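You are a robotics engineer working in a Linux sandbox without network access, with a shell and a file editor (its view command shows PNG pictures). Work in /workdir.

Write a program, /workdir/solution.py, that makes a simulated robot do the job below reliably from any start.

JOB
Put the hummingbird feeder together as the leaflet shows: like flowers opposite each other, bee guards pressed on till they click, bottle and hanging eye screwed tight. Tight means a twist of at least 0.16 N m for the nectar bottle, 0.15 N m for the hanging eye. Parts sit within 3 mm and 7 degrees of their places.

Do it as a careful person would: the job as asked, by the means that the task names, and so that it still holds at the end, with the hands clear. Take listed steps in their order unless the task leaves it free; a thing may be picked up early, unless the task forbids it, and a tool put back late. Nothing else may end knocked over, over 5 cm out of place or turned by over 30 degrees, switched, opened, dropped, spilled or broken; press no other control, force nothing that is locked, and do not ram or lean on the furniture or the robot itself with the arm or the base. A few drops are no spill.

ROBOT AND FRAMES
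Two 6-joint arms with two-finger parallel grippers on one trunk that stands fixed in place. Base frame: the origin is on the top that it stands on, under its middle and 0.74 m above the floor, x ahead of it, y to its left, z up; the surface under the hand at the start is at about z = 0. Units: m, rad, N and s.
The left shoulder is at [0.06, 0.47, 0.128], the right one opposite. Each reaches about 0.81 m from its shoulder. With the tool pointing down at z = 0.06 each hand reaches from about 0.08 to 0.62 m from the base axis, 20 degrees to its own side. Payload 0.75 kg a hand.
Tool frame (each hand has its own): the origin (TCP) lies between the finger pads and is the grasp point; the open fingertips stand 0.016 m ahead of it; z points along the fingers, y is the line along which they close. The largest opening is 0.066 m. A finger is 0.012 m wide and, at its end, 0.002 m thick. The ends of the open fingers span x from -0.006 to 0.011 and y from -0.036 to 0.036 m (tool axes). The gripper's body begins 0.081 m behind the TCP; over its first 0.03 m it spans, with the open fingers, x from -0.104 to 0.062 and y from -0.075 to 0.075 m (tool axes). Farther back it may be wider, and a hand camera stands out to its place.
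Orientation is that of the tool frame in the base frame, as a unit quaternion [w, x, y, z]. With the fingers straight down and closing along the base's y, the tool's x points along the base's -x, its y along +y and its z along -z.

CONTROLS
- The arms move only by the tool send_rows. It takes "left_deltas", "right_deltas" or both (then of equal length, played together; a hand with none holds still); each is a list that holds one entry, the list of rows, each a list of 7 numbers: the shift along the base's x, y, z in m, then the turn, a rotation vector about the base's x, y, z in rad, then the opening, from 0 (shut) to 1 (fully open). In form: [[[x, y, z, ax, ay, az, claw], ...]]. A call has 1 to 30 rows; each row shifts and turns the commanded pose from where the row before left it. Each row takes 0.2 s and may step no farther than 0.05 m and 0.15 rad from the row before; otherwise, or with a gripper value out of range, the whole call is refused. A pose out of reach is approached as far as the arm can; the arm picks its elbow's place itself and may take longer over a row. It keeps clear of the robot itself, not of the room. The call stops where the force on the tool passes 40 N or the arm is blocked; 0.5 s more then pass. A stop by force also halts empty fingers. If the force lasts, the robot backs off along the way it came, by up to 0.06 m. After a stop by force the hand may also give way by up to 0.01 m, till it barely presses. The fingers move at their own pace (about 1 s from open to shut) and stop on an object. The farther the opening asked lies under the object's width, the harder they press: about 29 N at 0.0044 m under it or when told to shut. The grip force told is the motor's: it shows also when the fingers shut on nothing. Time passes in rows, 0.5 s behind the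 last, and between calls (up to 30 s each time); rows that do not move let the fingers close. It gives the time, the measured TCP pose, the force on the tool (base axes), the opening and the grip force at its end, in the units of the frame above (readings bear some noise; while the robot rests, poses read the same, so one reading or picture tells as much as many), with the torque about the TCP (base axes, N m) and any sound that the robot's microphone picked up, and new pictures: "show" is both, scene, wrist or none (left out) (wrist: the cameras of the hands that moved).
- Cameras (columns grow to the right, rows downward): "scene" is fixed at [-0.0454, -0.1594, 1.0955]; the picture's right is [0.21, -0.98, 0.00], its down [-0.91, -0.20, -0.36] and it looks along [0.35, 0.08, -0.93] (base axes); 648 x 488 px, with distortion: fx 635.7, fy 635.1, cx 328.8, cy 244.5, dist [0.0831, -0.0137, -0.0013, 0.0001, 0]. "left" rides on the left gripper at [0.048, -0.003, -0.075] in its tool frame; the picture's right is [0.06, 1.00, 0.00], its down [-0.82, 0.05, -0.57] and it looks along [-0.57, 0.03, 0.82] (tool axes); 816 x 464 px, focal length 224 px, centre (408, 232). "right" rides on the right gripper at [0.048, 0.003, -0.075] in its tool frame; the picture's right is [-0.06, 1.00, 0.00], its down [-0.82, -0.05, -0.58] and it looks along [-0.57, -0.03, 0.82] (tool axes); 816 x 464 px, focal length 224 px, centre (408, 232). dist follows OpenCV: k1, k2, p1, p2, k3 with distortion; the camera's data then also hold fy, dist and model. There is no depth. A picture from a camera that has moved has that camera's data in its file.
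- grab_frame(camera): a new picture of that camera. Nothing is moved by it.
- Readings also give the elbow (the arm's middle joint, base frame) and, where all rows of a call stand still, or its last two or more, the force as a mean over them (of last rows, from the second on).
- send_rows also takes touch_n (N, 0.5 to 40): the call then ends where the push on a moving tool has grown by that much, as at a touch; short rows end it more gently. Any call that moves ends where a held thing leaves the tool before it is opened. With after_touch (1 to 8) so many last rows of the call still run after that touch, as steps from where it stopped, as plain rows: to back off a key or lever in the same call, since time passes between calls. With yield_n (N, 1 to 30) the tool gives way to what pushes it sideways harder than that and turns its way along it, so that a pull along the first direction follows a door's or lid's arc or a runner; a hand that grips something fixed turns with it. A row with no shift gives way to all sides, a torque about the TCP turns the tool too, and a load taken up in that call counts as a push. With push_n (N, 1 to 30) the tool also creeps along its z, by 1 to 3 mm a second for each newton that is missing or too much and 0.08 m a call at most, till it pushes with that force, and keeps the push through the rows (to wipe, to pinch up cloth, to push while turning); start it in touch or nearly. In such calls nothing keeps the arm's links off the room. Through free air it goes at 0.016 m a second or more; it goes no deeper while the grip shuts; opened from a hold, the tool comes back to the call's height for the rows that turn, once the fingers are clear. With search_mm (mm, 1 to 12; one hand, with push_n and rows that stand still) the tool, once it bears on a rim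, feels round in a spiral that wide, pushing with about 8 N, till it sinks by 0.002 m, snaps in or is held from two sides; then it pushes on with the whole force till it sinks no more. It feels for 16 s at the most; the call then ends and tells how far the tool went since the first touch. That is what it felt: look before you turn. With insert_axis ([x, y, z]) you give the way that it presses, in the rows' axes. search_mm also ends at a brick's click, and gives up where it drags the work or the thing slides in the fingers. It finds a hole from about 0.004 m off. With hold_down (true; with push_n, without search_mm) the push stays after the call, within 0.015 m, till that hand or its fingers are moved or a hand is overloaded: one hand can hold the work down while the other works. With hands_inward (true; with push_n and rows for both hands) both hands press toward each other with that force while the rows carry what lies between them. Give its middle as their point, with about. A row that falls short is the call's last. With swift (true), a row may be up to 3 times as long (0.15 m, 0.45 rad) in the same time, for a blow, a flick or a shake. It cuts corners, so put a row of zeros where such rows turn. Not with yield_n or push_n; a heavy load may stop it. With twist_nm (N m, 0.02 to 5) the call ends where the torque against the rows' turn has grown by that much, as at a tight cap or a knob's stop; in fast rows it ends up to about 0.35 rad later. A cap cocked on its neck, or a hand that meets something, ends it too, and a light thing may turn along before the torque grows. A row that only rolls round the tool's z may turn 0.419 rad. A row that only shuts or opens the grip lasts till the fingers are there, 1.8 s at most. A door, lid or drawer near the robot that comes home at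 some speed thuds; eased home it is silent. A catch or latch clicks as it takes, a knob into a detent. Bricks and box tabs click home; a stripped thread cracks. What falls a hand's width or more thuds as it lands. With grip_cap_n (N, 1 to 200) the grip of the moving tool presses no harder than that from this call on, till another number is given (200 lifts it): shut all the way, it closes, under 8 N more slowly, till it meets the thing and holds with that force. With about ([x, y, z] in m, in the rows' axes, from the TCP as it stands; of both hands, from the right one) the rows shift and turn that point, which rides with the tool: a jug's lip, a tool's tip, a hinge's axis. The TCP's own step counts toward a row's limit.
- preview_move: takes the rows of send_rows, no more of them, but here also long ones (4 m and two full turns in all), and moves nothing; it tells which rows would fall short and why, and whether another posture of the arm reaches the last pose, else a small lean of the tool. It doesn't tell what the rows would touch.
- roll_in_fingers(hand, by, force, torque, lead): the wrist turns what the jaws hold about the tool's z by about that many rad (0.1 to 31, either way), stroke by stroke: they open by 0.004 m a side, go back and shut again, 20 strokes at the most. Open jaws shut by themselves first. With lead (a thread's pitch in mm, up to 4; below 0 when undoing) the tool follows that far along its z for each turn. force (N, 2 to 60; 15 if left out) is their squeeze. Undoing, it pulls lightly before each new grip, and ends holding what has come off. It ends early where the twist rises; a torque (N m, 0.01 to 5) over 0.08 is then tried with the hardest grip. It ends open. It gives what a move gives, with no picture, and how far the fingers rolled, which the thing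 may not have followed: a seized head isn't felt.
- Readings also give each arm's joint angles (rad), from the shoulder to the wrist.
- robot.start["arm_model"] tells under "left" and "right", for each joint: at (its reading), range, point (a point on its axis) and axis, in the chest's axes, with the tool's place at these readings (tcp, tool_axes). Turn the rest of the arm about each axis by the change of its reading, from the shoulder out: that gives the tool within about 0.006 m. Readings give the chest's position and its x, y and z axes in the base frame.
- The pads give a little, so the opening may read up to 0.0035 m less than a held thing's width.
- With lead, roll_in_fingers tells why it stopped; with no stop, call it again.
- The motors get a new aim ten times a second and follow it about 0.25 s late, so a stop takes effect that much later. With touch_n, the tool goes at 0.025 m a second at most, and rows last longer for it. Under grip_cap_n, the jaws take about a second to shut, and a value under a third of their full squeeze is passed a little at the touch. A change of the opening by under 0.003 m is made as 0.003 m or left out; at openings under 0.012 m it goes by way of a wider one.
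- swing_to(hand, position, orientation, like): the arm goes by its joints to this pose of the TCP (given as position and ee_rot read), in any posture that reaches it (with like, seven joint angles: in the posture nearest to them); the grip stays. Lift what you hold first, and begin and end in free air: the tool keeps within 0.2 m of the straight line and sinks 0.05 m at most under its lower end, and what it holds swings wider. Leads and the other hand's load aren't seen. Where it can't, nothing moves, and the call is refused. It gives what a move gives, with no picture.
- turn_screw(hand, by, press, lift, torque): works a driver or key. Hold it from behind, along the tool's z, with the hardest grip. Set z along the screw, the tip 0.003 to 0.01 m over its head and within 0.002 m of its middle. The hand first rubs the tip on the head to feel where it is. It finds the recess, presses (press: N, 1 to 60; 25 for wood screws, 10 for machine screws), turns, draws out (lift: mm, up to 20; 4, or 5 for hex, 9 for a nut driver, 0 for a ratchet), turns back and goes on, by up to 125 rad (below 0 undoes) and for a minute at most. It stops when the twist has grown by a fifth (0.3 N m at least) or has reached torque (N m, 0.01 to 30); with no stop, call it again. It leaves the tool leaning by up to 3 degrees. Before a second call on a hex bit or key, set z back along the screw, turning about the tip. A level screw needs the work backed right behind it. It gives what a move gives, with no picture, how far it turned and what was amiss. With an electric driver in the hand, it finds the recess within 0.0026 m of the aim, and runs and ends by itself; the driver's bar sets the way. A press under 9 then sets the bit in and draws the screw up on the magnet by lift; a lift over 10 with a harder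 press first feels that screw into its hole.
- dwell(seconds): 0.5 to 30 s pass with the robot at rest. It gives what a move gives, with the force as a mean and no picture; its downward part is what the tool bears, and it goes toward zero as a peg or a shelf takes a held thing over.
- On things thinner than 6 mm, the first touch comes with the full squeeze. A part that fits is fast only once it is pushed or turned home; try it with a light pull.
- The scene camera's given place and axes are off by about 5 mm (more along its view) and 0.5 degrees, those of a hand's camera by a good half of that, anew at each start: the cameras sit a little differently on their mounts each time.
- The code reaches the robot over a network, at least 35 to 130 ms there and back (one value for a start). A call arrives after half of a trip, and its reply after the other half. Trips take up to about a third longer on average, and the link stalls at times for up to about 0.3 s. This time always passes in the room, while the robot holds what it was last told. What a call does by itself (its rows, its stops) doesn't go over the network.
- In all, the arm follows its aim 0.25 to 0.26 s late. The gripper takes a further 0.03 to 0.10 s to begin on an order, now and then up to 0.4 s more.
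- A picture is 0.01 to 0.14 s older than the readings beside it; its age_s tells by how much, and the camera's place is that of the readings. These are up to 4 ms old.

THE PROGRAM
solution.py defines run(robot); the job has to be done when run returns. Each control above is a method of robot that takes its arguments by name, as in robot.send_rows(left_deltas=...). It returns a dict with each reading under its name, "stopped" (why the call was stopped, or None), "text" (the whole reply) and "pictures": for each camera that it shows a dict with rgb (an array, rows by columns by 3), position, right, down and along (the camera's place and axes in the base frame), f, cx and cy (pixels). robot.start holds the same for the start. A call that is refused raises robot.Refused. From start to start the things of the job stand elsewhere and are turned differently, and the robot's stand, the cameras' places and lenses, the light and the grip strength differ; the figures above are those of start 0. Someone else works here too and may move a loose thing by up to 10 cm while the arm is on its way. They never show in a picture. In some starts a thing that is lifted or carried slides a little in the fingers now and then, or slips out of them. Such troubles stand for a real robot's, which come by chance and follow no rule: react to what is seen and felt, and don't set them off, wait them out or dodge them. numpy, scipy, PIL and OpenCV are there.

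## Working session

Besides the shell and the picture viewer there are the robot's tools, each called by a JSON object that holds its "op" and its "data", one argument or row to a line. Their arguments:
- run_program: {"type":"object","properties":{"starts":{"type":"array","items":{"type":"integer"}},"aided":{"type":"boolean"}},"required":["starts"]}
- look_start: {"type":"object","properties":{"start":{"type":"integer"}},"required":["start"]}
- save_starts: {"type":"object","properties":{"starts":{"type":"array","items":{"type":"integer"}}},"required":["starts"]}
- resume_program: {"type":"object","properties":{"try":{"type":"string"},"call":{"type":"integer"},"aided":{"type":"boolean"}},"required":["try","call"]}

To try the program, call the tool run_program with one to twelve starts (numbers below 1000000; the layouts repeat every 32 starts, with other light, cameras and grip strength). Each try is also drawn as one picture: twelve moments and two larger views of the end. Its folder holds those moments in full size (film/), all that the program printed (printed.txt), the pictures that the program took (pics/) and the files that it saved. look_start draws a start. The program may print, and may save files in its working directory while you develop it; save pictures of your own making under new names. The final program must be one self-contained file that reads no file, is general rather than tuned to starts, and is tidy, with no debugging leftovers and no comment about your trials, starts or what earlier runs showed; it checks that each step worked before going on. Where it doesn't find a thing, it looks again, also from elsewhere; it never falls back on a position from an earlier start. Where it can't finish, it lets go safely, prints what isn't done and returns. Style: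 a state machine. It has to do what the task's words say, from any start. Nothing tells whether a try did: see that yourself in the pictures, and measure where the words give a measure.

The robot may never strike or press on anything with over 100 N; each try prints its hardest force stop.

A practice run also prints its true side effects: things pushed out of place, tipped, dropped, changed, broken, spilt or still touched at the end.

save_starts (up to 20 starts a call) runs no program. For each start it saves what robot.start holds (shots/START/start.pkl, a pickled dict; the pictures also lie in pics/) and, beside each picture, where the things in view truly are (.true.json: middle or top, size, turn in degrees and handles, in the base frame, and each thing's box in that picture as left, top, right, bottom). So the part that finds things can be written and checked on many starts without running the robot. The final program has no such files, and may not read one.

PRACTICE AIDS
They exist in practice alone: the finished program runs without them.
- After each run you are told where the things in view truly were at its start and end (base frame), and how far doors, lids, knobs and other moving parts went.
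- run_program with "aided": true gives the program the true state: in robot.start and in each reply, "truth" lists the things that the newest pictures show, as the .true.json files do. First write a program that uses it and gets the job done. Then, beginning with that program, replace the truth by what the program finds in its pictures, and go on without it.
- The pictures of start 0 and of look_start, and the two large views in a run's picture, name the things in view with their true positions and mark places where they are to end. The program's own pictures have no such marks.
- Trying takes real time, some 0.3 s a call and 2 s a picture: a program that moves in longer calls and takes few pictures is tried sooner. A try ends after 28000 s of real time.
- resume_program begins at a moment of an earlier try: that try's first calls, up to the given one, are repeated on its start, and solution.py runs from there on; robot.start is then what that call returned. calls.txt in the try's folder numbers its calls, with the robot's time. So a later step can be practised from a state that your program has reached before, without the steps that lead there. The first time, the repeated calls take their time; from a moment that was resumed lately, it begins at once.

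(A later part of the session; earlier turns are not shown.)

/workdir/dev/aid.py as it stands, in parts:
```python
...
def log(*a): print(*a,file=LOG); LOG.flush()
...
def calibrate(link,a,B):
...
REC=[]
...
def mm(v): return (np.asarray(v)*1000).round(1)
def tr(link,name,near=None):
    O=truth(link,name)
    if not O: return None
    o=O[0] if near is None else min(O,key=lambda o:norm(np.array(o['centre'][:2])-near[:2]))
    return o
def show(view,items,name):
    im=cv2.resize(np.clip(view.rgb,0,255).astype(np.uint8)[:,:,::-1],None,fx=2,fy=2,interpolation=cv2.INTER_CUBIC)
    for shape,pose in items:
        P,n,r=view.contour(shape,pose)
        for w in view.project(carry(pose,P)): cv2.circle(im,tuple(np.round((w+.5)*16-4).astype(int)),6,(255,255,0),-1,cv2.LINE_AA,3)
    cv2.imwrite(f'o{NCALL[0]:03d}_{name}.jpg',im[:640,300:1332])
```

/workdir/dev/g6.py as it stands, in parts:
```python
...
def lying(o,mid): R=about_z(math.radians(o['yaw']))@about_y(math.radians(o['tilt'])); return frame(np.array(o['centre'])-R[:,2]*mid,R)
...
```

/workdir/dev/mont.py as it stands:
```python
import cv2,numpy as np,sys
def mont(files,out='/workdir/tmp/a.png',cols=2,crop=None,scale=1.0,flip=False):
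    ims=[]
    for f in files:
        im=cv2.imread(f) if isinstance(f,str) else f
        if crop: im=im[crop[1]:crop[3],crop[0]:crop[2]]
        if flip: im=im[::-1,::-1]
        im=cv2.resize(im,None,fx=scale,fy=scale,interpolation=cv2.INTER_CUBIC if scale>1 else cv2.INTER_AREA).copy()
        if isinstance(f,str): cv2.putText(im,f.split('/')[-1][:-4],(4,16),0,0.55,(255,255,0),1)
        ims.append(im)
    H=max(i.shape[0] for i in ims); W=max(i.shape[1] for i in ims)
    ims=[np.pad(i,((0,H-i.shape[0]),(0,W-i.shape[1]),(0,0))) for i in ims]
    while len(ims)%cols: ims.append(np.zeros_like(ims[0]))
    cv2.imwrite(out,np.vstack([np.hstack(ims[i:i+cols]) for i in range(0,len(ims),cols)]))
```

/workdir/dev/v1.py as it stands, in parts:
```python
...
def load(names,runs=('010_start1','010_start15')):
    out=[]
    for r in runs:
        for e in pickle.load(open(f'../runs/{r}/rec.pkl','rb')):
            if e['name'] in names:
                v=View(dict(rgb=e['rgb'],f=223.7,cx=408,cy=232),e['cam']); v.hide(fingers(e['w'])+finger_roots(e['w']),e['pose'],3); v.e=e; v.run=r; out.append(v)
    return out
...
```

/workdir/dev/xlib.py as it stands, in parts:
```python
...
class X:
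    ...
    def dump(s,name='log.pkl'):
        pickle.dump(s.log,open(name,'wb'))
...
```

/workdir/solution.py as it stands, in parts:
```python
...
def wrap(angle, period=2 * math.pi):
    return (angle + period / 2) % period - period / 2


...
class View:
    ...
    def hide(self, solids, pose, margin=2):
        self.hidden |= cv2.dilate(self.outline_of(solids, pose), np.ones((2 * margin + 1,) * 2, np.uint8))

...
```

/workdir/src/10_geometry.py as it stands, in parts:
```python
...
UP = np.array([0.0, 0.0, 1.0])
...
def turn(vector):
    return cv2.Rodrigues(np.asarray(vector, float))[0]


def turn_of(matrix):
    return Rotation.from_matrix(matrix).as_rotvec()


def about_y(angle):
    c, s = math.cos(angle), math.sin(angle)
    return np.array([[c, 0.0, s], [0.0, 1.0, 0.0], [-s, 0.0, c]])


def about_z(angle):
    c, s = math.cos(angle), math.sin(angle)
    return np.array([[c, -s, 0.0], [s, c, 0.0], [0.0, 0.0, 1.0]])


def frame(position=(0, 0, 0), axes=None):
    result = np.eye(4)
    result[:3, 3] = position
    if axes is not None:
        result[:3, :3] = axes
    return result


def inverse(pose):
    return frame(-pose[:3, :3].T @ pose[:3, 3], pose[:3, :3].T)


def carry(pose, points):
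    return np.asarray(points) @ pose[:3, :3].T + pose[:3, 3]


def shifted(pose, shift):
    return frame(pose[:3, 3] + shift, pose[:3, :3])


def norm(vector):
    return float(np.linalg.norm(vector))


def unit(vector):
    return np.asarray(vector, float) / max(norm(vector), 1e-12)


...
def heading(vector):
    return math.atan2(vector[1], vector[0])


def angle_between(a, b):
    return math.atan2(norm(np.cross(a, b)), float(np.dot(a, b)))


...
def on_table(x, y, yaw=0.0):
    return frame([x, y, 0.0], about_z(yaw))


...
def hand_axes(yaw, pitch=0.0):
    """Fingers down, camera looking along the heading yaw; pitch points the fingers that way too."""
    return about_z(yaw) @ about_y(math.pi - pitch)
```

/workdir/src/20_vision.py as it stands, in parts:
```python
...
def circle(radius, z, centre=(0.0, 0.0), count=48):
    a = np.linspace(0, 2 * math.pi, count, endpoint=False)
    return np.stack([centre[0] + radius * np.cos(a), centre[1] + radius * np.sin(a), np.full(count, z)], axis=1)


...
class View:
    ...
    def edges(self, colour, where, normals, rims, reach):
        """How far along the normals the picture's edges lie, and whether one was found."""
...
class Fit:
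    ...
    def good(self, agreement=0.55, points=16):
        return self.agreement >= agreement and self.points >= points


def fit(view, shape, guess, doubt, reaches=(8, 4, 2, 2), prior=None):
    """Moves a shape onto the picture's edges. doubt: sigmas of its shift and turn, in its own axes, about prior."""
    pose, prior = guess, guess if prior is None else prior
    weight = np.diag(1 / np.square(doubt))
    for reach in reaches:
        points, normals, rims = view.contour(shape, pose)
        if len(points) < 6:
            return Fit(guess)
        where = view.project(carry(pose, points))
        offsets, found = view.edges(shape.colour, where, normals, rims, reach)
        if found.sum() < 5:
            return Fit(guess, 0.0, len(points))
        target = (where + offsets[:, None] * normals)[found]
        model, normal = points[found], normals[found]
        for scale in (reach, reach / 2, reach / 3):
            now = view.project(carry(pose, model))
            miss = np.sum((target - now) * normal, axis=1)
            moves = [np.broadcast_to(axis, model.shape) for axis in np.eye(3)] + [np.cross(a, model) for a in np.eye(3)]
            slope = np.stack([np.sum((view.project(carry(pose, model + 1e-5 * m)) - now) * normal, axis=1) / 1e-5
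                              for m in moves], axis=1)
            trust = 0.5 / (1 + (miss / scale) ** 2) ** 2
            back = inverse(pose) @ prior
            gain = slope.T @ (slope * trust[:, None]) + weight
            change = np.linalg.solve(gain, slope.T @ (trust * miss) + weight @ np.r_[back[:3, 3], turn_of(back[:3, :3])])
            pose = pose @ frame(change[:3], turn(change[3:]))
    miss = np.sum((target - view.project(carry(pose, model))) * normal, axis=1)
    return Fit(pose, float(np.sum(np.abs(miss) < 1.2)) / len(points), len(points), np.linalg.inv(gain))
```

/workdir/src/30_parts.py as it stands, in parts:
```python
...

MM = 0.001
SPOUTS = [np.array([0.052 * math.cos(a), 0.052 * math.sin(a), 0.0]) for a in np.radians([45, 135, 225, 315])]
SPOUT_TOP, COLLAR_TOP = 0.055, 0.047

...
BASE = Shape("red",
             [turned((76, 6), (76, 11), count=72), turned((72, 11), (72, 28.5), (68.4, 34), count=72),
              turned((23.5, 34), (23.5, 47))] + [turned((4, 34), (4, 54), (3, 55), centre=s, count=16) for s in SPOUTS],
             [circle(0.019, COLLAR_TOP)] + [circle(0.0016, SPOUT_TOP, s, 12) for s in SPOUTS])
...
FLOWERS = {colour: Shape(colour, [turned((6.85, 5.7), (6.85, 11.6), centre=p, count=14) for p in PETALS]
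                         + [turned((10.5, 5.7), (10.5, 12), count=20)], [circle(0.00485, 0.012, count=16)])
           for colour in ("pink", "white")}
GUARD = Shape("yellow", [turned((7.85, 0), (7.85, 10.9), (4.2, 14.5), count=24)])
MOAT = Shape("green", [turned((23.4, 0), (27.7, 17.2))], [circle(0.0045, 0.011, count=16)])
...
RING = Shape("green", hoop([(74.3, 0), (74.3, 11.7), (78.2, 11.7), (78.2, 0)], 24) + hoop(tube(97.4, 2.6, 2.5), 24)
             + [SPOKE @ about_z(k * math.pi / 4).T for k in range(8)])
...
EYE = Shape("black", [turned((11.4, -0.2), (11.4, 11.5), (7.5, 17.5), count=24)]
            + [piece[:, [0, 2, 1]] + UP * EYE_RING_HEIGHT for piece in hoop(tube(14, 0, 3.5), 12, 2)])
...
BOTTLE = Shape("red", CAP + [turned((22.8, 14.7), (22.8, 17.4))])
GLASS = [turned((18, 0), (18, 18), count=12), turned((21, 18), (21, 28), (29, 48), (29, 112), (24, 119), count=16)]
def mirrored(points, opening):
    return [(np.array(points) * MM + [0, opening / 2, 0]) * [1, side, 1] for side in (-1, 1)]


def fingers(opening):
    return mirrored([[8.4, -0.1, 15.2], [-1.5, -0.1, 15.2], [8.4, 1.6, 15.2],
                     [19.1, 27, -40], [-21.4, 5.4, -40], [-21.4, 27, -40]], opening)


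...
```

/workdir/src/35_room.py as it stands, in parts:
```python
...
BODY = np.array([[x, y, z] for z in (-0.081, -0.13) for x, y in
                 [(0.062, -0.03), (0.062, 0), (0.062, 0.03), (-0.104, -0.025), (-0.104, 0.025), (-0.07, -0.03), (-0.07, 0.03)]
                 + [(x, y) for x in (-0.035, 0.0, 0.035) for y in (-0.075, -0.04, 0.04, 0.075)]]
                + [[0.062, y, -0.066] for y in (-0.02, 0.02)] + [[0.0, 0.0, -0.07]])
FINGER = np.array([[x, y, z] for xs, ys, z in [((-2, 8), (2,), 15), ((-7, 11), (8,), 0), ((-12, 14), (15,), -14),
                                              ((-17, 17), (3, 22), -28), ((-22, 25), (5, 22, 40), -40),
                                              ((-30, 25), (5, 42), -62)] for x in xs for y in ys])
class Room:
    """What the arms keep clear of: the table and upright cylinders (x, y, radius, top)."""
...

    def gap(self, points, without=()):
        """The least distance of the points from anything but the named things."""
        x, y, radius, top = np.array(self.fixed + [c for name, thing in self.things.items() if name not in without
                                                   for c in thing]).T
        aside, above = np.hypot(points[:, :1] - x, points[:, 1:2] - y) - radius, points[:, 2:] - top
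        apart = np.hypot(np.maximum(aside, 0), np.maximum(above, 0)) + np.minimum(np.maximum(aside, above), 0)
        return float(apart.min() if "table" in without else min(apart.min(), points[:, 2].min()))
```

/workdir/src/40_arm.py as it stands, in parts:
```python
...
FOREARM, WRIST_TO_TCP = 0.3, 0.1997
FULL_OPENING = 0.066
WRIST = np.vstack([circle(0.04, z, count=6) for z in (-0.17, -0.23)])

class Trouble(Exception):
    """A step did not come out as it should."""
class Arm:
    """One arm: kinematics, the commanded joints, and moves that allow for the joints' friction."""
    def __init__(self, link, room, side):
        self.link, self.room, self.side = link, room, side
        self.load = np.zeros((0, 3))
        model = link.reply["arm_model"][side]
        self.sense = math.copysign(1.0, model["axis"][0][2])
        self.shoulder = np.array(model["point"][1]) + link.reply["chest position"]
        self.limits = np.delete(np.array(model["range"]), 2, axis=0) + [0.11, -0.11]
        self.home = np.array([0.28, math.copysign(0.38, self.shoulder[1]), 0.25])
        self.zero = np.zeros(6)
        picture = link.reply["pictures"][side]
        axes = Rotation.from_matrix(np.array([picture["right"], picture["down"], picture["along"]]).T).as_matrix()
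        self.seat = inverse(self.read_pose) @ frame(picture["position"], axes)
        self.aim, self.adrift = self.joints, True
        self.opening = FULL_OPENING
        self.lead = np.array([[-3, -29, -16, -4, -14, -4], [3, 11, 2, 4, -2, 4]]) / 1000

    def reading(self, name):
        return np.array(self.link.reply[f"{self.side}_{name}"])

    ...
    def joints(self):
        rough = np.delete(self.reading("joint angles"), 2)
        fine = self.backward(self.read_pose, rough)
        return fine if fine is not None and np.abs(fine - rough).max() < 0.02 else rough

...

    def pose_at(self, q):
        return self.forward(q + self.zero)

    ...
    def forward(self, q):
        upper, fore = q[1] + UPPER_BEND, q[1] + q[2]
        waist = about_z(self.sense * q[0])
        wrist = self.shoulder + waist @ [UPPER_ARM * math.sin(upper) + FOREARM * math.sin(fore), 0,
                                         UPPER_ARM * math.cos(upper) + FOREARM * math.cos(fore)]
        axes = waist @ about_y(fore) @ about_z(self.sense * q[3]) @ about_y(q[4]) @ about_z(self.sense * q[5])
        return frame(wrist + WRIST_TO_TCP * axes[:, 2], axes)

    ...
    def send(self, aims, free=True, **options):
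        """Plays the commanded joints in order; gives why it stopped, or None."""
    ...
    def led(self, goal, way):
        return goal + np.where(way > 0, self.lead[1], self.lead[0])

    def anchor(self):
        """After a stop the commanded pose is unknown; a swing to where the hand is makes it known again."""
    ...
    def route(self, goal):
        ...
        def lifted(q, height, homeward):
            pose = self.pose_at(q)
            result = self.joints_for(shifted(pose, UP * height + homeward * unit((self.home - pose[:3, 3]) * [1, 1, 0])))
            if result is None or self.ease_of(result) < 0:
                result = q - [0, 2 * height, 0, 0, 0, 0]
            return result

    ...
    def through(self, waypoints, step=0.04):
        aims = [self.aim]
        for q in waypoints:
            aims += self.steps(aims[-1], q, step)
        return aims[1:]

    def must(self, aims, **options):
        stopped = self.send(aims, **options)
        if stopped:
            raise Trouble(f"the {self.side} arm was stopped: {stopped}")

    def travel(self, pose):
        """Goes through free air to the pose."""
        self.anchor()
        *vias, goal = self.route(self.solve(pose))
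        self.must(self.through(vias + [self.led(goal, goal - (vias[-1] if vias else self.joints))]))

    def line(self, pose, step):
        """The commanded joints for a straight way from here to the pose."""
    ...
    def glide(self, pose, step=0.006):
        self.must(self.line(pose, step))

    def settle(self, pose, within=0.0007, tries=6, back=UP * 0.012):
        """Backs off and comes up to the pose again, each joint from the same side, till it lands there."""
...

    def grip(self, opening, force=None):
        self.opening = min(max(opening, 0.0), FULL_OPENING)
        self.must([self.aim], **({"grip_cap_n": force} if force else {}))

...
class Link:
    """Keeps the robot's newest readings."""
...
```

```bash
cd /workdir; cat > src/32_kinds.py <<'E'


TIP = np.array([0.0034, 0.0, 0.0152])


def every(count, first=0.0):
    return first + np.arange(count) * 2 * math.pi / count


class Grip:
    """Where the pads take a part (mm): its width there, the height on it, and how far behind the fingertips."""

    def __init__(self, width, force, height, depth, spins=None, aside=0.0, on_axis=False):
        self.width, self.height, self.aside, self.force, self.spins = width * MM, height * MM, aside * MM, force, spins
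        self.pad = TIP * [not on_axis, 0, 1] - UP * depth * MM
        self.opening = min(self.width + 0.018, FULL_OPENING)

    def grasps(self, pose, lean):
        """Poses of the hand in the part's axes that close level."""
        spins = every(24, heading(pose[2, :2])) if self.spins is None else self.spins
        return [frame(about_z(spin) @ [0.0, aside, self.height], hand_axes(spin, lean)) @ frame(-self.pad)
                for spin in spins if abs(pose[2, :3] @ about_z(spin)[:, 1]) < 0.2 for aside in {self.aside, -self.aside}]


class Kind:
    """A sort of part: its looks, the room it takes (discs of height and radius, mm), its grips upright and lying."""

    def __init__(self, name, shape, discs, grip, lying_grip=None, studs=()):
        self.name, self.shape, self.grip, self.lying_grip = name, shape, grip, lying_grip or grip
        self.discs = np.array([[0, 0, z * MM, r * MM] for z, r in discs] + list(studs))
        self.radius, self.middle = self.discs[:, 3].max(), UP * self.discs[:, 2].max() / 2
        self.hull = np.vstack([circle(r, z, (x, y), 8 if r < 0.05 else 16) for x, y, z, r in self.discs])
        self.skin = np.vstack(shape.solids + [self.hull[:8]] + (GLASS if shape is BOTTLE else []))

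    def cylinders(self, pose):
        lean = norm(pose[:2, 2])
        return [(x, y, radius, z + radius * lean)
                for (x, y, z), radius in zip(carry(pose, self.discs[:, :3]), self.discs[:, 3])]

    def resting(self, place, axes):
        """The pose with these axes that touches the table, with the part's middle over place."""
        return frame([*(place[:2] - axes[:2] @ self.middle), -(self.skin @ axes[2]).min()], axes)


FEEDER_BASE = Kind("base", BASE, [(0, 70), (11, 76), (34, 72), (47, 23.5)], Grip(47, 40, 43, 6),
                   studs=[[*spout[:2], SPOUT_TOP, 0.004] for spout in SPOUTS])
PERCH_RING = Kind("perch ring", RING, [(0, 78), (3, 100), (12, 78)], Grip(3.9, 40, 9, 3.5, every(8, math.pi / 8), 76.2))
PINK_FLOWER, WHITE_FLOWER = (Kind(f"{colour} flower", FLOWERS[colour], [(0, 8), (12, 18)],
                                  Grip(35, 15, 8.6, 5.6, every(10, math.pi / 2))) for colour in ("pink", "white"))
BEE_GUARD = Kind("bee guard", GUARD, [(0, 7.85), (11, 7.85), (14.5, 4.2)], Grip(15.7, 20, 7, 5))
NECTAR_BOTTLE = Kind("bottle", BOTTLE, [(0, 18), (17, 23), (48, 29), (70, 29), (91, 29), (112, 29), (122, 23), (141, 3.5)],
                     Grip(58, 40, 100, 14, on_axis=True), Grip(58, 40, 80, 9))
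ANT_MOAT = Kind("ant moat", MOAT, [(0, 23.4), (17.2, 27.7)], Grip(55.4, 12, 16, 10))
HANGING_EYE = Kind("hanging eye", EYE, [(0, 11.4), (11.5, 11.4), (30.7, 17.5), (48, 5)],
                   Grip(7, 40, 42, 18, every(2), on_axis=True), Grip(35, 25, 30.7, 2.5, every(2, math.pi / 2)))


class Part:
    """One part; seat is its pose in the base's axes once it is mounted."""

    def __init__(self, kind, pose):
        self.kind, self.pose, self.seat = kind, pose, None

    @property
    def upright(self):
        return self.pose[2, 2] > 0.9

    @property
    def grip(self):
        return self.kind.grip if self.upright else self.kind.lying_grip

    @property
    def place(self):
        return carry(self.pose, self.kind.middle)[:2]
E
python3 - <<'E'
import re
p='/workdir/src/40_arm.py'; s=open(p).read()
s=s.replace("FULL_OPENING = 0.066\n","")
open(p,'w').write(s)
p='/workdir/src/30_parts.py'; s=open(p).read()
s=s.replace("MM = 0.001\n","MM = 0.001\nFULL_OPENING = 0.066\n")
open(p,'w').write(s)
p='/workdir/src/20_vision.py'; s=open(p).read()
s=s.replace('''def fit(view, shape, guess, doubt, reaches=(8, 4, 2, 2), prior=None):
    """Moves a shape onto the picture's edges. doubt: sigmas of its shift and turn, in its own axes, about prior."""
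    pose, prior = guess, guess if prior is None else prior
    weight = np.diag(1 / np.square(doubt))
''','''def fit(view, shape, guess, doubt, reaches=(8, 4, 2, 2), axes=np.eye(3)):
    """Moves a shape onto the picture's edges. doubt: sigmas of the guess's shift and turn along these axes."""
    pose, own = guess, np.kron(np.eye(2), guess[:3, :3].T @ axes)
    weight = own @ np.diag(1 / np.square(doubt)) @ own.T
''').replace("back = inverse(pose) @ prior","back = inverse(pose) @ guess")
open(p,'w').write(s)
E
cat > src/60_handling.py <<'E'


# ----------------------------------------------------------------- handling

SMALL_LEANS = np.radians([0, 12, -12, 24, -24, 36, -36])
RIGHTING_LEANS = np.radians([sign * lean for lean in range(45, 96, 5) for sign in (1, -1)])
ON_TABLE = [0.01, 0.01, 0.001, 0.005, 0.005, 0.2]
WIDE = (16, 10, 6, 4, 3, 2)
NEVER = -math.inf


def backed(hand, distance):
    return hand @ frame(-UP * distance)


class Move:
    """A way to take a part with one arm and to bring it to a goal."""

    def __init__(self, score, arm, part, grasp, goal):
        self.score, self.arm, self.part, self.grasp, self.goal = score, arm, part, grasp, goal
        self.grip = part.grip


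class Handling:
    """Plans and makes the moves of single parts."""

    def __init__(self, scene):
        self.scene, self.room = scene, scene.room

    def comfort(self, arm, hand, opening, without):
        """How well a pose of the hand suits the arm's joints and the room."""
        ease = min(arm.ease(hand), arm.ease(shifted(hand, UP * 0.03)), arm.ease(backed(hand, 0.04)))
        if ease < 0.03:
            return NEVER
        body, pads = carry(hand, np.vstack([BODY, WRIST])), carry(hand, np.vstack(mirrored(FINGER, opening)))
        gap = min(self.room.gap(np.vstack([body, pads]), [*without, "table"]), body[:, 2].min(), 10 * pads[:, 2].min())
        return NEVER if gap < 0.003 else 2 * min(ease, 0.5) + 80 * min(gap, 0.012)

    def pick(self, arm, part, lean):
        """The best grasp with this lean, and its score."""
        options = [(NEVER, None)]
        for grasp in part.grip.grasps(part.pose, lean):
            hand = part.pose @ grasp
            low = carry(hand, np.vstack(mirrored(FINGER, part.grip.opening)))[:, 2].min()
            hand = shifted(hand, UP * max(0.0, 0.0015 - low))
            options.append((self.comfort(arm, hand, part.grip.opening, [part]), inverse(part.pose) @ hand))
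        return max(options, key=lambda option: option[0])

    def plan(self, part, arms, leans, goals, without=()):
        """The best move to one of goals(grasp), pairs of a bonus and a pose; None if there is none."""
        best = Move(NEVER, None, part, None, None)
        for arm in arms:
            for lean in leans:
                taking, grasp = self.pick(arm, part, lean)
                for bonus, goal in goals(grasp) if taking > NEVER else ():
                    score = taking + bonus - part.upright * abs(lean)
                    if score + 2 > best.score:
                        score += self.comfort(arm, goal @ grasp, part.grip.width + 0.008, [part, *without])
                        if score > best.score:
                            best = Move(score, arm, part, grasp, goal)
        return best if best.arm else None

    def free_spots(self, part, radius, liking, count=6):
        """The best free places on the table by liking(place), with their bonus."""
        grid = np.array([[x, y] for x in np.arange(0.1, 0.52, 0.015) for y in np.arange(-0.42, 0.3, 0.015)])
        margin = self.room.margin(grid, [part]) - radius
        ranked = sorted(((liking(place) + 25 * min(free, 0.05), place) for place, free in zip(grid, margin) if free > 0.008),
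                        key=lambda spot: -spot[0])
        spots = []
        for bonus, place in ranked:
            if len(spots) < count and all(norm(place - other) > 0.05 for _, other in spots):
                spots.append((bonus, place))
        return spots

    def take(self, move):
        """Looks at the part till it stays put, grips it and lifts it; gives its pose in the hand."""
        arm, part, grip = move.arm, move.part, move.grip
        self.scene.use(arm)
        arm.opening, planned = grip.opening, part.place
        behind = carry(inverse(move.grasp), part.kind.skin)
        over = TIP[2] - behind[np.hypot(behind[:, 0], behind[:, 1]) < 0.035, 2].min() + 0.01
        for look in range(5):
            hover = backed(part.pose @ move.grasp, over + (0.0 if look else 0.04))
            arm.travel(hover if arm.ease(hover) > 0 else backed(part.pose @ move.grasp, over))
            before = part.place
            self.scene.sight(arm, part)
            if norm(part.place - planned) > 0.025:
                raise Trouble(f"the {part.kind.name} has moved")
            if look and norm(part.place - before) < 0.002:
                break
        hand = part.pose @ move.grasp
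        arm.glide(hand)
        if norm(arm.pose[:3, 3] - hand[:3, 3]) > 0.002:
            arm.settle(hand, 0.0015, 2, -hand[:3, 2] * 0.008)
        arm.grip(0.0, grip.force)
        self.check_grip(move)
        held = inverse(arm.pose) @ part.pose
        pinch = carry(move.grasp, grip.pad)
        held = shifted(held, [0.0, -carry(held, pinch)[1], 0.0])
        self.scene.lift(part)
        arm.load = carry(held, part.kind.hull)
        arm.glide(shifted(arm.pose, UP * 0.025), 0.01)
        return held

    def check_grip(self, move):
        if not -0.0045 < move.arm.width - move.grip.width < 0.003:
            raise Trouble(f"the fingers do not hold the {move.part.kind.name} rightly")

    def let_go(self, move, pose, distance=0.04):
        """Opens a little and backs off along the fingers."""
        arm = move.arm
        arm.grip(arm.width + 0.009)
        arm.load = arm.load[:0]
        self.scene.note(move.part, pose)
        arm.glide(backed(arm.pose, distance), 0.01)
E
cat >> src/35_room.py <<'E'

    def margin(self, places, without=()):
        """How far places on the table are from anything but the named things."""
        x, y, radius, _ = self.cylinders(without)
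        return (np.hypot(places[:, :1] - x, places[:, 1:2] - y) - radius).min(axis=1)
E
python3 - <<'E'
p='/workdir/src/35_room.py'; s=open(p).read()
s=s.replace('''    def gap(self, points, without=()):
        """The least distance of the points from anything but the named things."""
        x, y, radius, top = np.array(self.fixed + [c for name, thing in self.things.items() if name not in without
                                                   for c in thing]).T
''','''    def cylinders(self, without):
        return np.array(self.fixed + [c for name, thing in self.things.items() if name not in without for c in thing]).T

    def gap(self, points, without=()):
        """The least distance of the points from anything but the named things."""
        x, y, radius, top = self.cylinders(without)
''')
open(p,'w').write(s)
E
```

```text
(no output)
```

```bash
cd /workdir; cat >> src/60_handling.py <<'E'

    def set_down(self, move):
        """Takes the part and sets it on the table at the move's goal."""
        arm, part = move.arm, move.part
        held = self.take(move)
        arm.travel(shifted(move.goal @ inverse(held), UP * 0.02))
        self.check_grip(move)
        held = self.scene.in_hand(arm, part, held)[0]
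        hand = move.goal @ inverse(held)
        arm.glide(hand, 0.004)
        if abs(arm.pose[2, 3] - hand[2, 3]) > 0.0015:
            arm.settle(hand, 0.004, 2, UP * 0.005)
        pose = arm.pose @ held
        if pose[2, 2] > 0.9:
            pose = on_table(*pose[:2, 3], heading(pose[:3, 0]))
        self.let_go(move, pose, self.overlap(move))
        self.scene.sight(arm, part)

    def overlap(self, move):
        """How far the hand must back off to have its fingertips clear of the part."""
        skin = carry(inverse(move.grasp), move.part.kind.skin)
        return TIP[2] - skin[np.hypot(skin[:, 0], skin[:, 1]) < 0.035, 2].min() + 0.012

    def handy_spots(self, part, count=6):
        """Free places near the base where the right hand works well."""
        right, base = self.scene.right, self.scene.base

        def liking(place):
            return -12 * max(abs(right.distance(place) - 0.35) - 0.09, 0.0) - 2 * norm(place - base.place) - norm(place - part.place)

        return self.free_spots(part, part.kind.radius + 0.012, liking, count)

    def righting(self, part):
        """The best move that stands a lying part up, letting it tip the last few degrees if its foot is wide."""
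        spots = self.handy_spots(part)

        def goals(grasp):
            back = unit(np.cross(UP, grasp[:3, 2]))
            return [(bonus - 3 * short, part.kind.resting(place, about_z(yaw) @ turn(back * short)))
                    for short in np.arange(0, part.kind.slack + 0.001, 0.07) for bonus, place in spots for yaw in every(18)]

        return self.plan(part, self.scene.arms, RIGHTING_LEANS, goals)
E
python3 - <<'E'
p='/workdir/src/60_handling.py'; s=open(p).read()
s=s.replace('''        behind = carry(inverse(move.grasp), part.kind.skin)
        over = TIP[2] - behind[np.hypot(behind[:, 0], behind[:, 1]) < 0.035, 2].min() + 0.01
''','''        over = self.overlap(move)
''')
open(p,'w').write(s)
p='/workdir/src/32_kinds.py'; s=open(p).read()
s=s.replace("lying_grip=None, studs=()):","lying_grip=None, studs=(), slack=0.0):").replace("        self.discs = np.array([[0","        self.slack = slack\n        self.discs = np.array([[0")
s=s.replace("Grip(35, 25, 30.7, 2.5, every(2, math.pi / 2)))","Grip(35, 25, 30.7, 2.5, every(2, math.pi / 2)), slack=0.28)").replace("Grip(15.7, 20, 7, 5))","Grip(15.7, 20, 7, 5), slack=0.28)")
open(p,'w').write(s)
p='/workdir/src/40_arm.py'; s=open(p).read()
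s=s.replace('''    def pose_at(self, q):''','''    def distance(self, place):
        return norm(place[:2] - self.shoulder[:2])

    def pose_at(self, q):''')
s=s.replace("self.home = np.array([0.28, math.copysign(0.38, self.shoulder[1]), 0.25])","self.home = frame([0.25, math.copysign(0.42, self.shoulder[1]), 0.25], hand_axes(0.0))").replace("unit((self.home - pose[:3, 3])","unit((self.home - pose)[:3, 3]").replace("unit((self.home - pose)[:3, 3] * [1, 1, 0])","unit((self.home - pose)[:3, 3] * [1, 1, 0])")
open(p,'w').write(s)
E
grep -n "self.home" src/40_arm.py
cat > src/55_scene.py <<'E'


# -------------------------------------------------------------------- scene

class Scene:
    """What is known of the parts, and the arms that look at them."""

    def __init__(self, robot):
        self.link, self.room = Link(robot), Room()
        self.left, self.right = self.arms = [Arm(self.link, self.room, side) for side in ("left", "right")]
        self.parts, self.base = [], None

    def loose(self, *kinds):
        return [part for part in self.parts if part.kind in kinds and part.seat is None]

    def note(self, part, pose):
        part.pose = pose
        self.room.things[part] = part.kind.cylinders(pose)
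        if part is self.base:
            for mounted in self.parts:
                if mounted.seat is not None:
                    self.note(mounted, pose @ mounted.seat)

    def lift(self, part):
        for lifted in [part] + [other for other in self.parts if part is self.base and other.seat is not None]:
            self.room.things.pop(lifted, None)

    def use(self, arm):
        """Sends the other arm home."""
        other = self.left if arm is self.right else self.right
        if norm((other.pose - other.home)[:3, 3]) > 0.08:
            other.travel(other.home)

    def in_hand(self, arm, part, held):
        view = arm.look()
        found = fit(view, part.kind.shape, arm.pose @ held, [0.002, 0.001, 0.002, 0.01, 0.04, 0.03], (8, 4, 3, 2), arm.pose[:3, :3])
        return (inverse(arm.pose) @ found.pose if found.good(0.35) else held), view

    def sight(self, arm, part):
        view = arm.look()
        found = fit(view, part.kind.shape, part.pose, ON_TABLE, WIDE)
        if not found.good(0.35):
            raise Trouble(f"the {part.kind.name} is not where it was")
        spin = turn_of(found.pose[:3, :3] @ part.pose[:3, :3].T)[2]
        self.note(part, frame([*found.pose[:2, 3], part.pose[2, 3]], about_z(spin) @ part.pose[:3, :3]))
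E
cat > dev/true.py <<'E'

KINDS={'feeder base':FEEDER_BASE,'perch ring':PERCH_RING,'pink flower':PINK_FLOWER,'white flower':WHITE_FLOWER,'bee guard':BEE_GUARD,'nectar bottle':NECTAR_BOTTLE,'ant moat':ANT_MOAT,'hanging eye':HANGING_EYE}
def true_pose(o):
    k=KINDS[o['name']]; yaw=math.radians(o['yaw']); t=math.radians(o['tilt']); c=np.array(o['centre'])
    if t<.3: return frame([*c[:2],o['foot_top_z'][0]],about_z(yaw))
    R=about_z(yaw-math.pi/2)@about_y(t)@about_z(math.pi/2) if k is HANGING_EYE else about_z(yaw)@about_y(t)
    return frame(c-R@k.middle,R)
def furnish_scene(sc,T):
    sc.room.things={}; sc.parts=[]
    for o in T:
        c=np.array(o['centre']); d=np.array([math.cos(math.radians(o['yaw'])),math.sin(math.radians(o['yaw']))]); n=o['name']
        if n=='leaflet': sc.room.things[n]=[(*(c[:2]+d*s+np.array([-d[1],d[0]])*t),.035,h) for s in np.linspace(-.19,.19,14) for t,h in ((-.062,.06),(-.04,.12),(-.02,.18),(0,.27))]
        elif n=='bottle holder': sc.room.things[n]=[(*c[:2],.04,.017)]
        else:
            p=Part(KINDS[n],true_pose(o)); sc.parts.append(p); sc.note(p,p.pose)
            if p.kind is FEEDER_BASE: sc.base=p
E
cat >> dev/lib.py <<'E'
exec(open('/workdir/dev/true.py').read())
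class FakeRobot:
    def __init__(s,k): s.start=pickle.load(open(f'/workdir/shots/{k}/start.pkl','rb'))
def true_things(k):
    T=[]
    for c in ('scene','left','right'):
        for o in json.load(open(f'/workdir/shots/{k}/pics/000_{c}.true.json'))['things']:
            if not any(p['name']==o['name'] and p['centre']==o['centre'] for p in T): T.append(o)
    return T
def offline(k):
    sc=Scene(FakeRobot(k)); furnish_scene(sc,true_things(k)); return sc,Handling(sc)
E
cat > dev/p1.py <<'E'
from lib import *
import time
for k in range(32):
    sc,h=offline(k); s=f'{k:2d}'
    for p in sc.loose(PINK_FLOWER,WHITE_FLOWER,BEE_GUARD): sc.lift(p)
    for kind in (NECTAR_BOTTLE,HANGING_EYE):
        p=sc.loose(kind)[0]
        if p.upright: s+=' upright'; continue
        t=time.time(); m=h.righting(p); t=time.time()-t
        if m:
            a=p.pose@m.grasp; b=m.goal@m.grasp; tl=lambda P:np.degrees(angle_between(P[:3,2],-UP))*np.sign(P[2,0])
            s+=f' | {kind.name[-3:]} {m.arm.side[0]} sc {m.score:.1f} tilt {tl(a):.0f}->{tl(b):.0f} short {np.degrees(angle_between(m.goal[:3,2],UP)):.0f} ease {m.arm.ease(a):.2f} {m.arm.ease(b):.2f} low {carry(m.goal,kind.skin)[:,2].min()*1000:.0f} {t:.1f}s'
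        else: s+=f' | {kind.name[-3:]} none {t:.1f}s'
        sc.lift(p)
    print(s)
E
cd dev; python3 p1.py
```

```text
24:        self.home = frame([0.25, math.copysign(0.42, self.shoulder[1]), 0.25], hand_axes(0.0))
167:            result = self.joints_for(shifted(pose, UP * height + homeward * unit((self.home - pose)[:3, 3] * [1, 1, 0])))
 0 | tle r sc 4.5 tilt 46->-45 short 0 ease 0.38 0.58 low 0 0.1s | eye l sc 3.8 tilt -54->46 short 4 ease 0.50 0.60 low 0 0.6s
 1 | tle r sc 3.5 tilt 6->-85 short 0 ease 0.16 0.37 low 0 0.2s | eye none 0.0s
 2 | tle none 0.0s | eye l sc 1.8 tilt 19->-69 short 16 ease 0.12 0.45 low 0 0.4s
 3 upright | eye l sc 2.9 tilt 29->-63 short 12 ease 0.34 0.32 low 0 0.3s
 4 | tle r sc 4.7 tilt 31->-60 short 0 ease 0.68 0.54 low 0 0.1s | eye r sc 3.6 tilt -49->47 short 8 ease 0.11 0.77 low 0 0.5s
 5 | tle r sc 4.8 tilt 46->-45 short 0 ease 0.73 0.81 low 0 0.2s | eye none 0.2s
 6 | tle r sc 4.8 tilt 36->-55 short 0 ease 0.79 0.61 low 0 0.1s | eye none 0.1s
 7 | tle r sc 4.7 tilt 46->-45 short 0 ease 0.51 0.66 low 0 0.1s | eye r sc 3.5 tilt 39->-57 short 8 ease 0.18 0.52 low 0 0.5s
 8 | tle r sc 4.2 tilt -21->70 short 0 ease 0.41 0.52 low 0 0.1s | eye none 0.5s
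 9 | tle r sc 3.3 tilt -4->-95 short 0 ease 0.48 0.27 low 0 0.1s | eye l sc 3.8 tilt -49->47 short 8 ease 0.54 0.33 low 0 0.6s
10 | tle l sc 4.4 tilt 11->-80 short 0 ease 0.41 0.49 low 0 0.3s | eye l sc 4.1 tilt 39->-65 short 0 ease 0.53 0.50 low 0 0.5s
11 | tle r sc 4.5 tilt -26->65 short 0 ease 0.38 0.52 low 0 0.3s | eye r sc 3.5 tilt 34->-58 short 12 ease 0.28 0.49 low 0 1.7s
12 | tle r sc 4.7 tilt 36->-55 short 0 ease 0.68 0.67 low 0 0.2s | eye r sc 3.6 tilt 39->-65 short 0 ease 0.13 0.50 low 0 1.1s
13 | tle r sc 4.6 tilt 46->-45 short 0 ease 0.75 0.59 low 0 0.1s | eye l sc 3.5 tilt -49->47 short 8 ease 0.41 0.31 low 0 0.8s
14 | tle r sc 4.4 tilt 46->-45 short 0 ease 0.68 0.78 low 0 0.2s | eye none 0.0s
15 | tle r sc 4.4 tilt 31->-60 short 0 ease 0.69 0.74 low 0 0.1s | eye none 0.0s
16 | tle r sc 4.2 tilt 44->-50 short 0 ease 0.28 0.62 low 0 0.2s | eye r sc 3.8 tilt 39->-65 short 0 ease 0.28 0.39 low 0 0.6s
17 | tle r sc 4.5 tilt -46->45 short 0 ease 0.51 0.83 low 0 0.1s | eye r sc 4.4 tilt 39->-65 short 0 ease 0.41 0.54 low 0 0.4s
18 | tle r sc 4.6 tilt -26->65 short 0 ease 0.51 0.58 low 0 0.2s | eye r sc 3.9 tilt 39->-65 short 0 ease 0.08 0.49 low 0 0.8s
19 | tle r sc 4.7 tilt 46->-45 short 0 ease 0.75 0.73 low 0 0.2s | eye r sc 4.4 tilt 39->-65 short 0 ease 0.43 0.48 low 0 0.7s
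20 | tle r sc 4.0 tilt -26->65 short 0 ease 0.16 0.74 low 0 0.2s | eye l sc 2.4 tilt 24->-64 short 16 ease 0.16 0.42 low 0 0.5s
21 | tle r sc 4.4 tilt -26->65 short 0 ease 0.39 0.53 low 0 0.3s | eye r sc 4.5 tilt 39->-61 short 4 ease 0.53 0.45 low 0 0.7s
22 | tle r sc 4.8 tilt -36->55 short 0 ease 0.56 0.69 low 0 0.2s | eye l sc 4.4 tilt 39->-65 short 0 ease 0.72 0.48 low 0 0.8s
23 | tle r sc 4.5 tilt 26->-65 short 0 ease 0.66 0.64 low 0 0.1s | eye r sc 3.9 tilt 29->-63 short 12 ease 0.50 0.56 low 0 2.0s
24 | tle r sc 3.2 tilt -4->-95 short 0 ease 0.19 0.33 low 0 0.1s | eye none 0.1s
25 | tle r sc 4.6 tilt 46->-45 short 0 ease 0.73 0.54 low 0 0.2s | eye r sc 3.9 tilt 39->-65 short 0 ease 0.19 0.50 low 0 0.6s
26 | tle r sc 4.8 tilt 26->-65 short 0 ease 0.63 0.55 low 0 0.1s | eye r sc 3.8 tilt 39->-65 short 0 ease 0.40 0.50 low 0 0.3s
27 | tle r sc 3.5 tilt 1->-90 short 0 ease 0.21 0.25 low 0 0.1s | eye r sc 3.9 tilt 39->-65 short 0 ease 0.28 0.42 low 0 1.0s
28 | tle r sc 4.4 tilt -26->65 short 0 ease 0.44 0.56 low 0 0.2s | eye none 0.4s
29 | tle none 0.1s | eye l sc 2.5 tilt 24->-64 short 16 ease 0.35 0.39 low 0 0.3s
30 | tle none 0.0s | eye r sc 4.2 tilt 34->-66 short 4 ease 0.48 0.48 low 0 1.4s
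31 | tle r sc 4.8 tilt 21->-70 short 0 ease 0.58 0.51 low 0 0.1s | eye none 0.4s
```

```bash
cd /workdir/dev; cat > k1.py <<'E'
from lib import *
sc,h=offline(11); a=sc.right
def jac(q):
    P=a.forward(q); J=[]
    for j in range(6):
        Q=a.forward(q+1e-6*np.eye(6)[j]); J.append(np.r_[Q[:3,3]-P[:3,3],turn_of(Q[:3,:3]@P[:3,:3].T)]/1e-6)
    return np.array(J)
for run in ('014_start11','014_start27','013_start11'):
    R=[r for r in pickle.load(open(f'../runs/{run}/rec.pkl','rb')) if r['side']=='right' and not r['adrift']]
    tau=np.array([jac(r['q'])@np.r_[r['f'],r['m']] for r in R]); d=np.array([r['aim']-r['q'] for r in R])
    for j in range(6):
        A=np.c_[d[:,j],np.ones(len(d))]; k=np.linalg.lstsq(A,tau[:,j],rcond=None)[0]; print(run,j,'K %.1f off %.2f res %.2f sd %.2f'%(*k,np.std(tau[:,j]-A@k),np.std(tau[:,j])))
E
python3 k1.py; grep -n "press" ../runs/014_start11/log.txt | cut -c1-220
```

```text
014_start11 0 K -2.5 off -0.01 res 0.42 sd 0.42
014_start11 1 K -156.9 off -2.70 res 1.85 sd 3.39
014_start11 2 K -280.1 off -3.10 res 1.80 sd 3.20
014_start11 3 K 8.1 off -0.07 res 0.19 sd 0.20
014_start11 4 K 39.8 off -0.36 res 1.01 sd 1.05
014_start11 5 K 0.1 off -0.02 res 0.04 sd 0.04
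014_start27 0 K -53.3 off -0.11 res 0.37 sd 0.40
014_start27 1 K -139.6 off -2.13 res 1.55 sd 2.84
014_start27 2 K -238.2 off -1.10 res 1.22 sd 2.53
014_start27 3 K -20.1 off -0.03 res 0.18 sd 0.21
014_start27 4 K 5.2 off 0.07 res 0.90 sd 0.90
014_start27 5 K -0.7 off -0.02 res 0.04 sd 0.04
013_start11 0 K -16.6 off -0.04 res 0.48 sd 0.48
013_start11 1 K -79.2 off -1.68 res 1.55 sd 1.97
013_start11 2 K -272.3 off -2.37 res 1.30 sd 2.65
013_start11 3 K -0.2 off -0.06 res 0.20 sd 0.20
013_start11 4 K 114.6 off -0.10 res 1.16 sd 1.34
013_start11 5 K -1.1 off -0.01 res 0.04 sd 0.04
52:press 1 None [-1.1 -1.3 -3.8] defl [-10.1   4.9  -9.6   5.1   7.6 -14.4] [0.1 3.5 5.6] [-0.35  0.   -0.01] [] [0.048, 0.062]
53:press 2 None [-1.5 -1.7 -6.3] defl [ -9.6   6.7  -5.5   2.1   6.8 -12.5] [0.3 1.  8.5] [-0.25 -0.09  0.05] [] [0.047, 0.062]
54:press 3 None [-1.6 -1.7 -6.5] defl [ -9.9  14.5  -1.9   2.1   7.5 -12.7] [ 2.2  6.4 14.3] [-0.32  0.05  0.01] [] [0.047, 0.062]
55:press 4 None [-1.8 -1.7 -6.7] defl [-10.3  22.4   1.6   2.1   8.1 -13.2] [-0.9  0.  16.3] [ 0.35 -0.2   0.  ] [] [0.047, 0.062]
56:press 5 None [-1.8 -2.3 -7.8] defl [-10.6  29.5   2.5   3.3  10.4 -13.8] [-0.1  0.2 18.2] [ 0.32 -0.19  0.02] ['heard: snap'] [0.046, 0.061]
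57:press 6 None [-2.  -2.3 -8. ] defl [-10.2  38.4   4.8   2.   12.9 -12.9] [-0.1 -1.8 23.3] [ 0.35 -0.26 -0.01] [] [0.046, 0.061]
58:press 7 None [-2.  -2.2 -8.1] defl [-10.3  46.    9.    2.   13.1 -12.9] [ 1.8  8.3 35.3] [-0.37 -0.12  0.04] [] [0.046, 0.061]
```

```bash
cd /workdir; python3 - <<'E'
p='/workdir/src/40_arm.py'; s=open(p).read()
s=s.replace('''    def grip(self, opening''','''    def strain(self, q, force):
        """How far the command must run ahead of the joints for the tool to press down with this force."""
        drop = [(self.forward(q) - self.forward(q + 1e-6 * step))[2, 3] / 1e-6 for step in np.eye(6)]
        return force * np.array(drop) / STIFFNESS

    def grip(self, opening''')
s=s.replace("WRIST = np","STIFFNESS = np.array([43.0, 265.0, 227.0, 10.0, 37.0, 10.4])\nWRIST = np")
open(p,'w').write(s)
E
cat > dev/build.sh <<'E'
#!/bin/bash
cd /workdir; cat src/[0-8]*.py dev/true.py dev/aid.py dev/$1.py > solution.py; python3 -c "import ast;ast.parse(open('solution.py').read())"
E
cat >> dev/aid.py <<'E'

def begin2(robot,sides=('right',)):
    sc=Scene(robot); furnish_scene(sc,robot.start['truth'])
    for a in sc.arms: a.travel(a.home)
    T=sc.base.pose
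    for a in sc.arms:
        if a.side in sides:
            B=calibrate(sc.link,a,T); d=wrap(heading(T[:3,3]-a.shoulder)-heading(B[:3,3]-a.shoulder)); a.zero=a.zero+[a.sense*d,0,0,0,0,0]
    return sc,Handling(sc)
NAMES={v:k for k,v in KINDS.items()}
def tp(sc,part):
    o=tr(sc.link,NAMES[part.kind],part.place); return o and (o['centre'],o['yaw'],o['tilt'],o['foot_top_z'])
def heard(sc): return [l for l in sc.link.reply['text'].split('\n') if not l.startswith(('left','right_','right j','chest','t:'))]
_fit=fit
def fit(view,shape,guess,*a,**k):
    f=_fit(view,shape,guess,*a,**k)
    if SHOW[0]: show(view,[(shape,f.pose)],shape.colour); log('   fit',NCALL[0],shape.colour,round(f.agreement,2),f.points,mm(f.pose[:3,3]-guess[:3,3]),np.degrees(turn_of(f.pose[:3,:3]@guess[:3,:3].T)).round(1))
    return f
SHOW=[0]
E
cat > dev/e10.py <<'E'

def mount(sc,h,part,seat,top,down):
    a=sc.right
    m=h.plan(part,[a],[0.0],lambda g:[(0,sc.base.pose@frame(UP*top,about_z(y))) for y in every(24)],[sc.base]+[p for p in sc.parts if p.seat is not None])
    held=h.take(m); log('width',a.width,'held',mm(held[:3,3]),tp(sc,part))
    held,v=sc.in_hand(a,part,held)
    a.travel(shifted(m.goal,UP*.02)@inverse(held)); 
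    for it in range(2):
        held,v=sc.in_hand(a,part,held); v.hide([part.kind.hull],a.pose@held)
        for p in sc.parts:
            if p.seat is not None: v.hide([p.kind.hull],p.pose)
        f=fit(v,BASE,sc.base.pose,[.003,.003,.001,.005,.005,.02],(8,4,3,2)); sc.note(sc.base,on_table(*f.pose[:2,3],heading(f.pose[:3,0])))
        G=frame([*f.pose[:2,3],top+.004],m.goal[:3,:3]); P=frame(G[:3,3],(m.goal@m.grasp)[:3,:3])@frame(-held[:3,3]); a.settle(P); log('settled',mm(a.pose[:3,3]-P[:3,3]),tp(sc,part),tp(sc,sc.base))
    Q=shifted(P,-UP*(down+.004)); r=a.send(a.line(Q,.002),free=False); log('down',r,mm(a.pose[:3,3]-Q[:3,3]),a.reading('wrist_force'),heard(sc),tp(sc,part)); v=a.look(); show(v,[],'in')
    return m
def screw(sc,part,m,push,lead,back,limit,strokes):
    a=sc.right
    for stroke in range(strokes):
        while a.aim[5]<2.3:
            q=a.joints; aim=a.led(q,a.strain(q,1))+a.strain(q,push); aim[[0,3,4]]=a.aim[[0,3,4]]; aim[5]=a.aim[5]+.5
            r=a.send(a.through([aim]),free=False,twist_nm=limit); d=aim[5]-a.joints[5]
            log('turn %.2f'%a.joints[5],r,'lag %.3f'%d,mm(a.pose[:3,3]),a.reading('wrist_force'),a.reading('ft_torque'),heard(sc),tp(sc,part),tp(sc,sc.base)[:2])
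            if r: return
        a.opening=m.grip.opening; a.must([a.aim]); P=a.pose; a.must(a.through([a.led(a.joints,np.array([0,-1,-1,0,0,0]))*[0,1,1,0,0,0]+a.aim*[1,0,0,1,1,1]]),free=False)
        aim=a.aim.copy(); aim[5]=-2.8 if not back else aim[5]-back; a.must(a.through([aim]),free=False); show(a.look(),[],'back'); log('back',tp(sc,part)); a.grip(0); log('width',a.width,tp(sc,part))
def run(robot):
    sc,h=begin2(robot); a=sc.right; SHOW[0]=1
    try:
        bottle=sc.loose(NECTAR_BOTTLE)[0]
        if not bottle.upright:
            m=h.righting(bottle); log('plan',m.arm.side,m.score,m.goal[:2,3]); h.set_down(m); log('stood',tp(sc,bottle),mm(bottle.pose[:3,3]))
        m=mount(sc,h,bottle,.032,.047,.012)
        screw(sc,bottle,m,8,0,0,.3,5)
        show(a.look(),[],'end'); a.grip(.066); a.anchor(); a.glide(backed(a.pose,.07)); show(a.look(),[],'end'); log(tp(sc,bottle))
    except Trouble as t: log('TROUBLE',t); show(a.look(),[],'trouble')
    finally: pickle.dump(REC,open('rec.pkl','wb'))
E
dev/build.sh e10
```

```text
(no output)
```

{"op": "run_program", "data": {
  "starts": [7,27],
  "aided": true
}}

```text
start 7: the program ran to its end; ended at 224 s after 137 calls; force stops 0; side effects: none; picture: runs/015_start7/film.png
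truly, at the start (base frame, m): feeder base middle [0.187, -0.019, 0.028], turned 73.0 degrees; perch ring middle [0.194, 0.284, 0.006], turned 74.0 degrees; white flower middle [0.283, -0.158, 0.006], turned -127.0 degrees; pink flower middle [0.269, -0.241, 0.006], turned -83.0 degrees; white flower middle [0.394, -0.029, 0.006], turned -22.0 degrees; pink flower middle [0.431, -0.317, 0.006], turned 166.0 degrees; ant moat middle [0.42, -0.46, 0.009], turned 129.0 degrees; bee guard middle [0.303, -0.498, 0.007], turned -87.0 degrees; bee guard middle [0.212, -0.352, 0.007], turned -72.0 degrees; bee guard middle [0.267, -0.359, 0.007], turned -130.0 degrees; nectar bottle middle [0.039, -0.219, 0.029], turned -170.0 degrees; hanging eye middle [0.409, 0.095, 0.008], turned 9.0 degrees; bottle holder middle [0.385, -0.24, 0.009], turned -90.0 degrees
truly, at the end (base frame, m): feeder base middle [0.178, -0.04, 0.028], turned 106.0 degrees; perch ring middle [0.194, 0.284, 0.006], turned 74.0 degrees; white flower middle [0.283, -0.158, 0.006], turned -127.0 degrees; pink flower middle [0.269, -0.241, 0.006], turned -83.0 degrees; white flower middle [0.394, -0.029, 0.006], turned -22.0 degrees; pink flower middle [0.431, -0.317, 0.006], turned 166.0 degrees; ant moat middle [0.42, -0.46, 0.009], turned 129.0 degrees; bee guard middle [0.303, -0.498, 0.007], turned -87.0 degrees; bee guard middle [0.212, -0.352, 0.007], turned -72.0 degrees; bee guard middle [0.267, -0.359, 0.007], turned -130.0 degrees; bee guard middle [0.044, -0.129, 0.007], turned -106.0 degrees; nectar bottle middle [0.178, -0.04, 0.105], turned -65.0 degrees; hanging eye middle [0.409, 0.095, 0.008], turned 9.0 degrees; bottle holder middle [0.385, -0.24, 0.009], turned -90.0 degrees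; leaflet middle [0.575, -0.051, 0.133], turned -88.0 degrees

start 27: the program ran to its end; ended at 40 s after 24 calls; force stops 0; side effects: none; picture: runs/015_start27/film.png
truly, at the start (base frame, m): feeder base middle [0.208, -0.082, 0.028], turned 160.0 degrees; perch ring middle [0.237, 0.299, 0.006], turned -19.0 degrees; white flower middle [0.119, -0.289, 0.006], turned -14.0 degrees; pink flower middle [0.215, -0.248, 0.006], turned 56.0 degrees; white flower middle [0.243, -0.379, 0.006], turned 35.0 degrees; pink flower middle [0.357, 0.055, 0.006], turned 64.0 degrees; ant moat middle [0.473, -0.277, 0.009], turned 88.0 degrees; bee guard middle [0.357, -0.329, 0.007], turned 25.0 degrees; bee guard middle [0.426, -0.046, 0.007], turned -156.0 degrees; bee guard middle [0.301, -0.35, 0.007], turned -127.0 degrees; bee guard middle [0.325, -0.237, 0.007], turned 53.0 degrees; nectar bottle middle [0.464, -0.089, 0.029], turned 64.0 degrees; hanging eye middle [0.439, 0.056, 0.008], turned -71.0 degrees; bottle holder middle [0.435, -0.19, 0.009], turned -90.0 degrees
truly, at the end (base frame, m): feeder base middle [0.208, -0.082, 0.028], turned 160.0 degrees; perch ring middle [0.237, 0.299, 0.006], turned -19.0 degrees; white flower middle [0.119, -0.289, 0.006], turned -14.0 degrees; pink flower middle [0.215, -0.248, 0.006], turned 56.0 degrees; white flower middle [0.243, -0.379, 0.006], turned 35.0 degrees; pink flower middle [0.357, 0.055, 0.006], turned 64.0 degrees; ant moat middle [0.473, -0.277, 0.009], turned 88.0 degrees; bee guard middle [0.357, -0.329, 0.007], turned 25.0 degrees; bee guard middle [0.426, -0.046, 0.007], turned -156.0 degrees; bee guard middle [0.301, -0.35, 0.007], turned -127.0 degrees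; nectar bottle middle [0.464, -0.089, 0.029], turned 64.0 degrees; hanging eye middle [0.439, 0.056, 0.008], turned -71.0 degrees; bottle holder middle [0.435, -0.19, 0.009], turned -90.0 degrees; leaflet middle [0.619, 0.0, 0.133], turned -90.0 degrees
```

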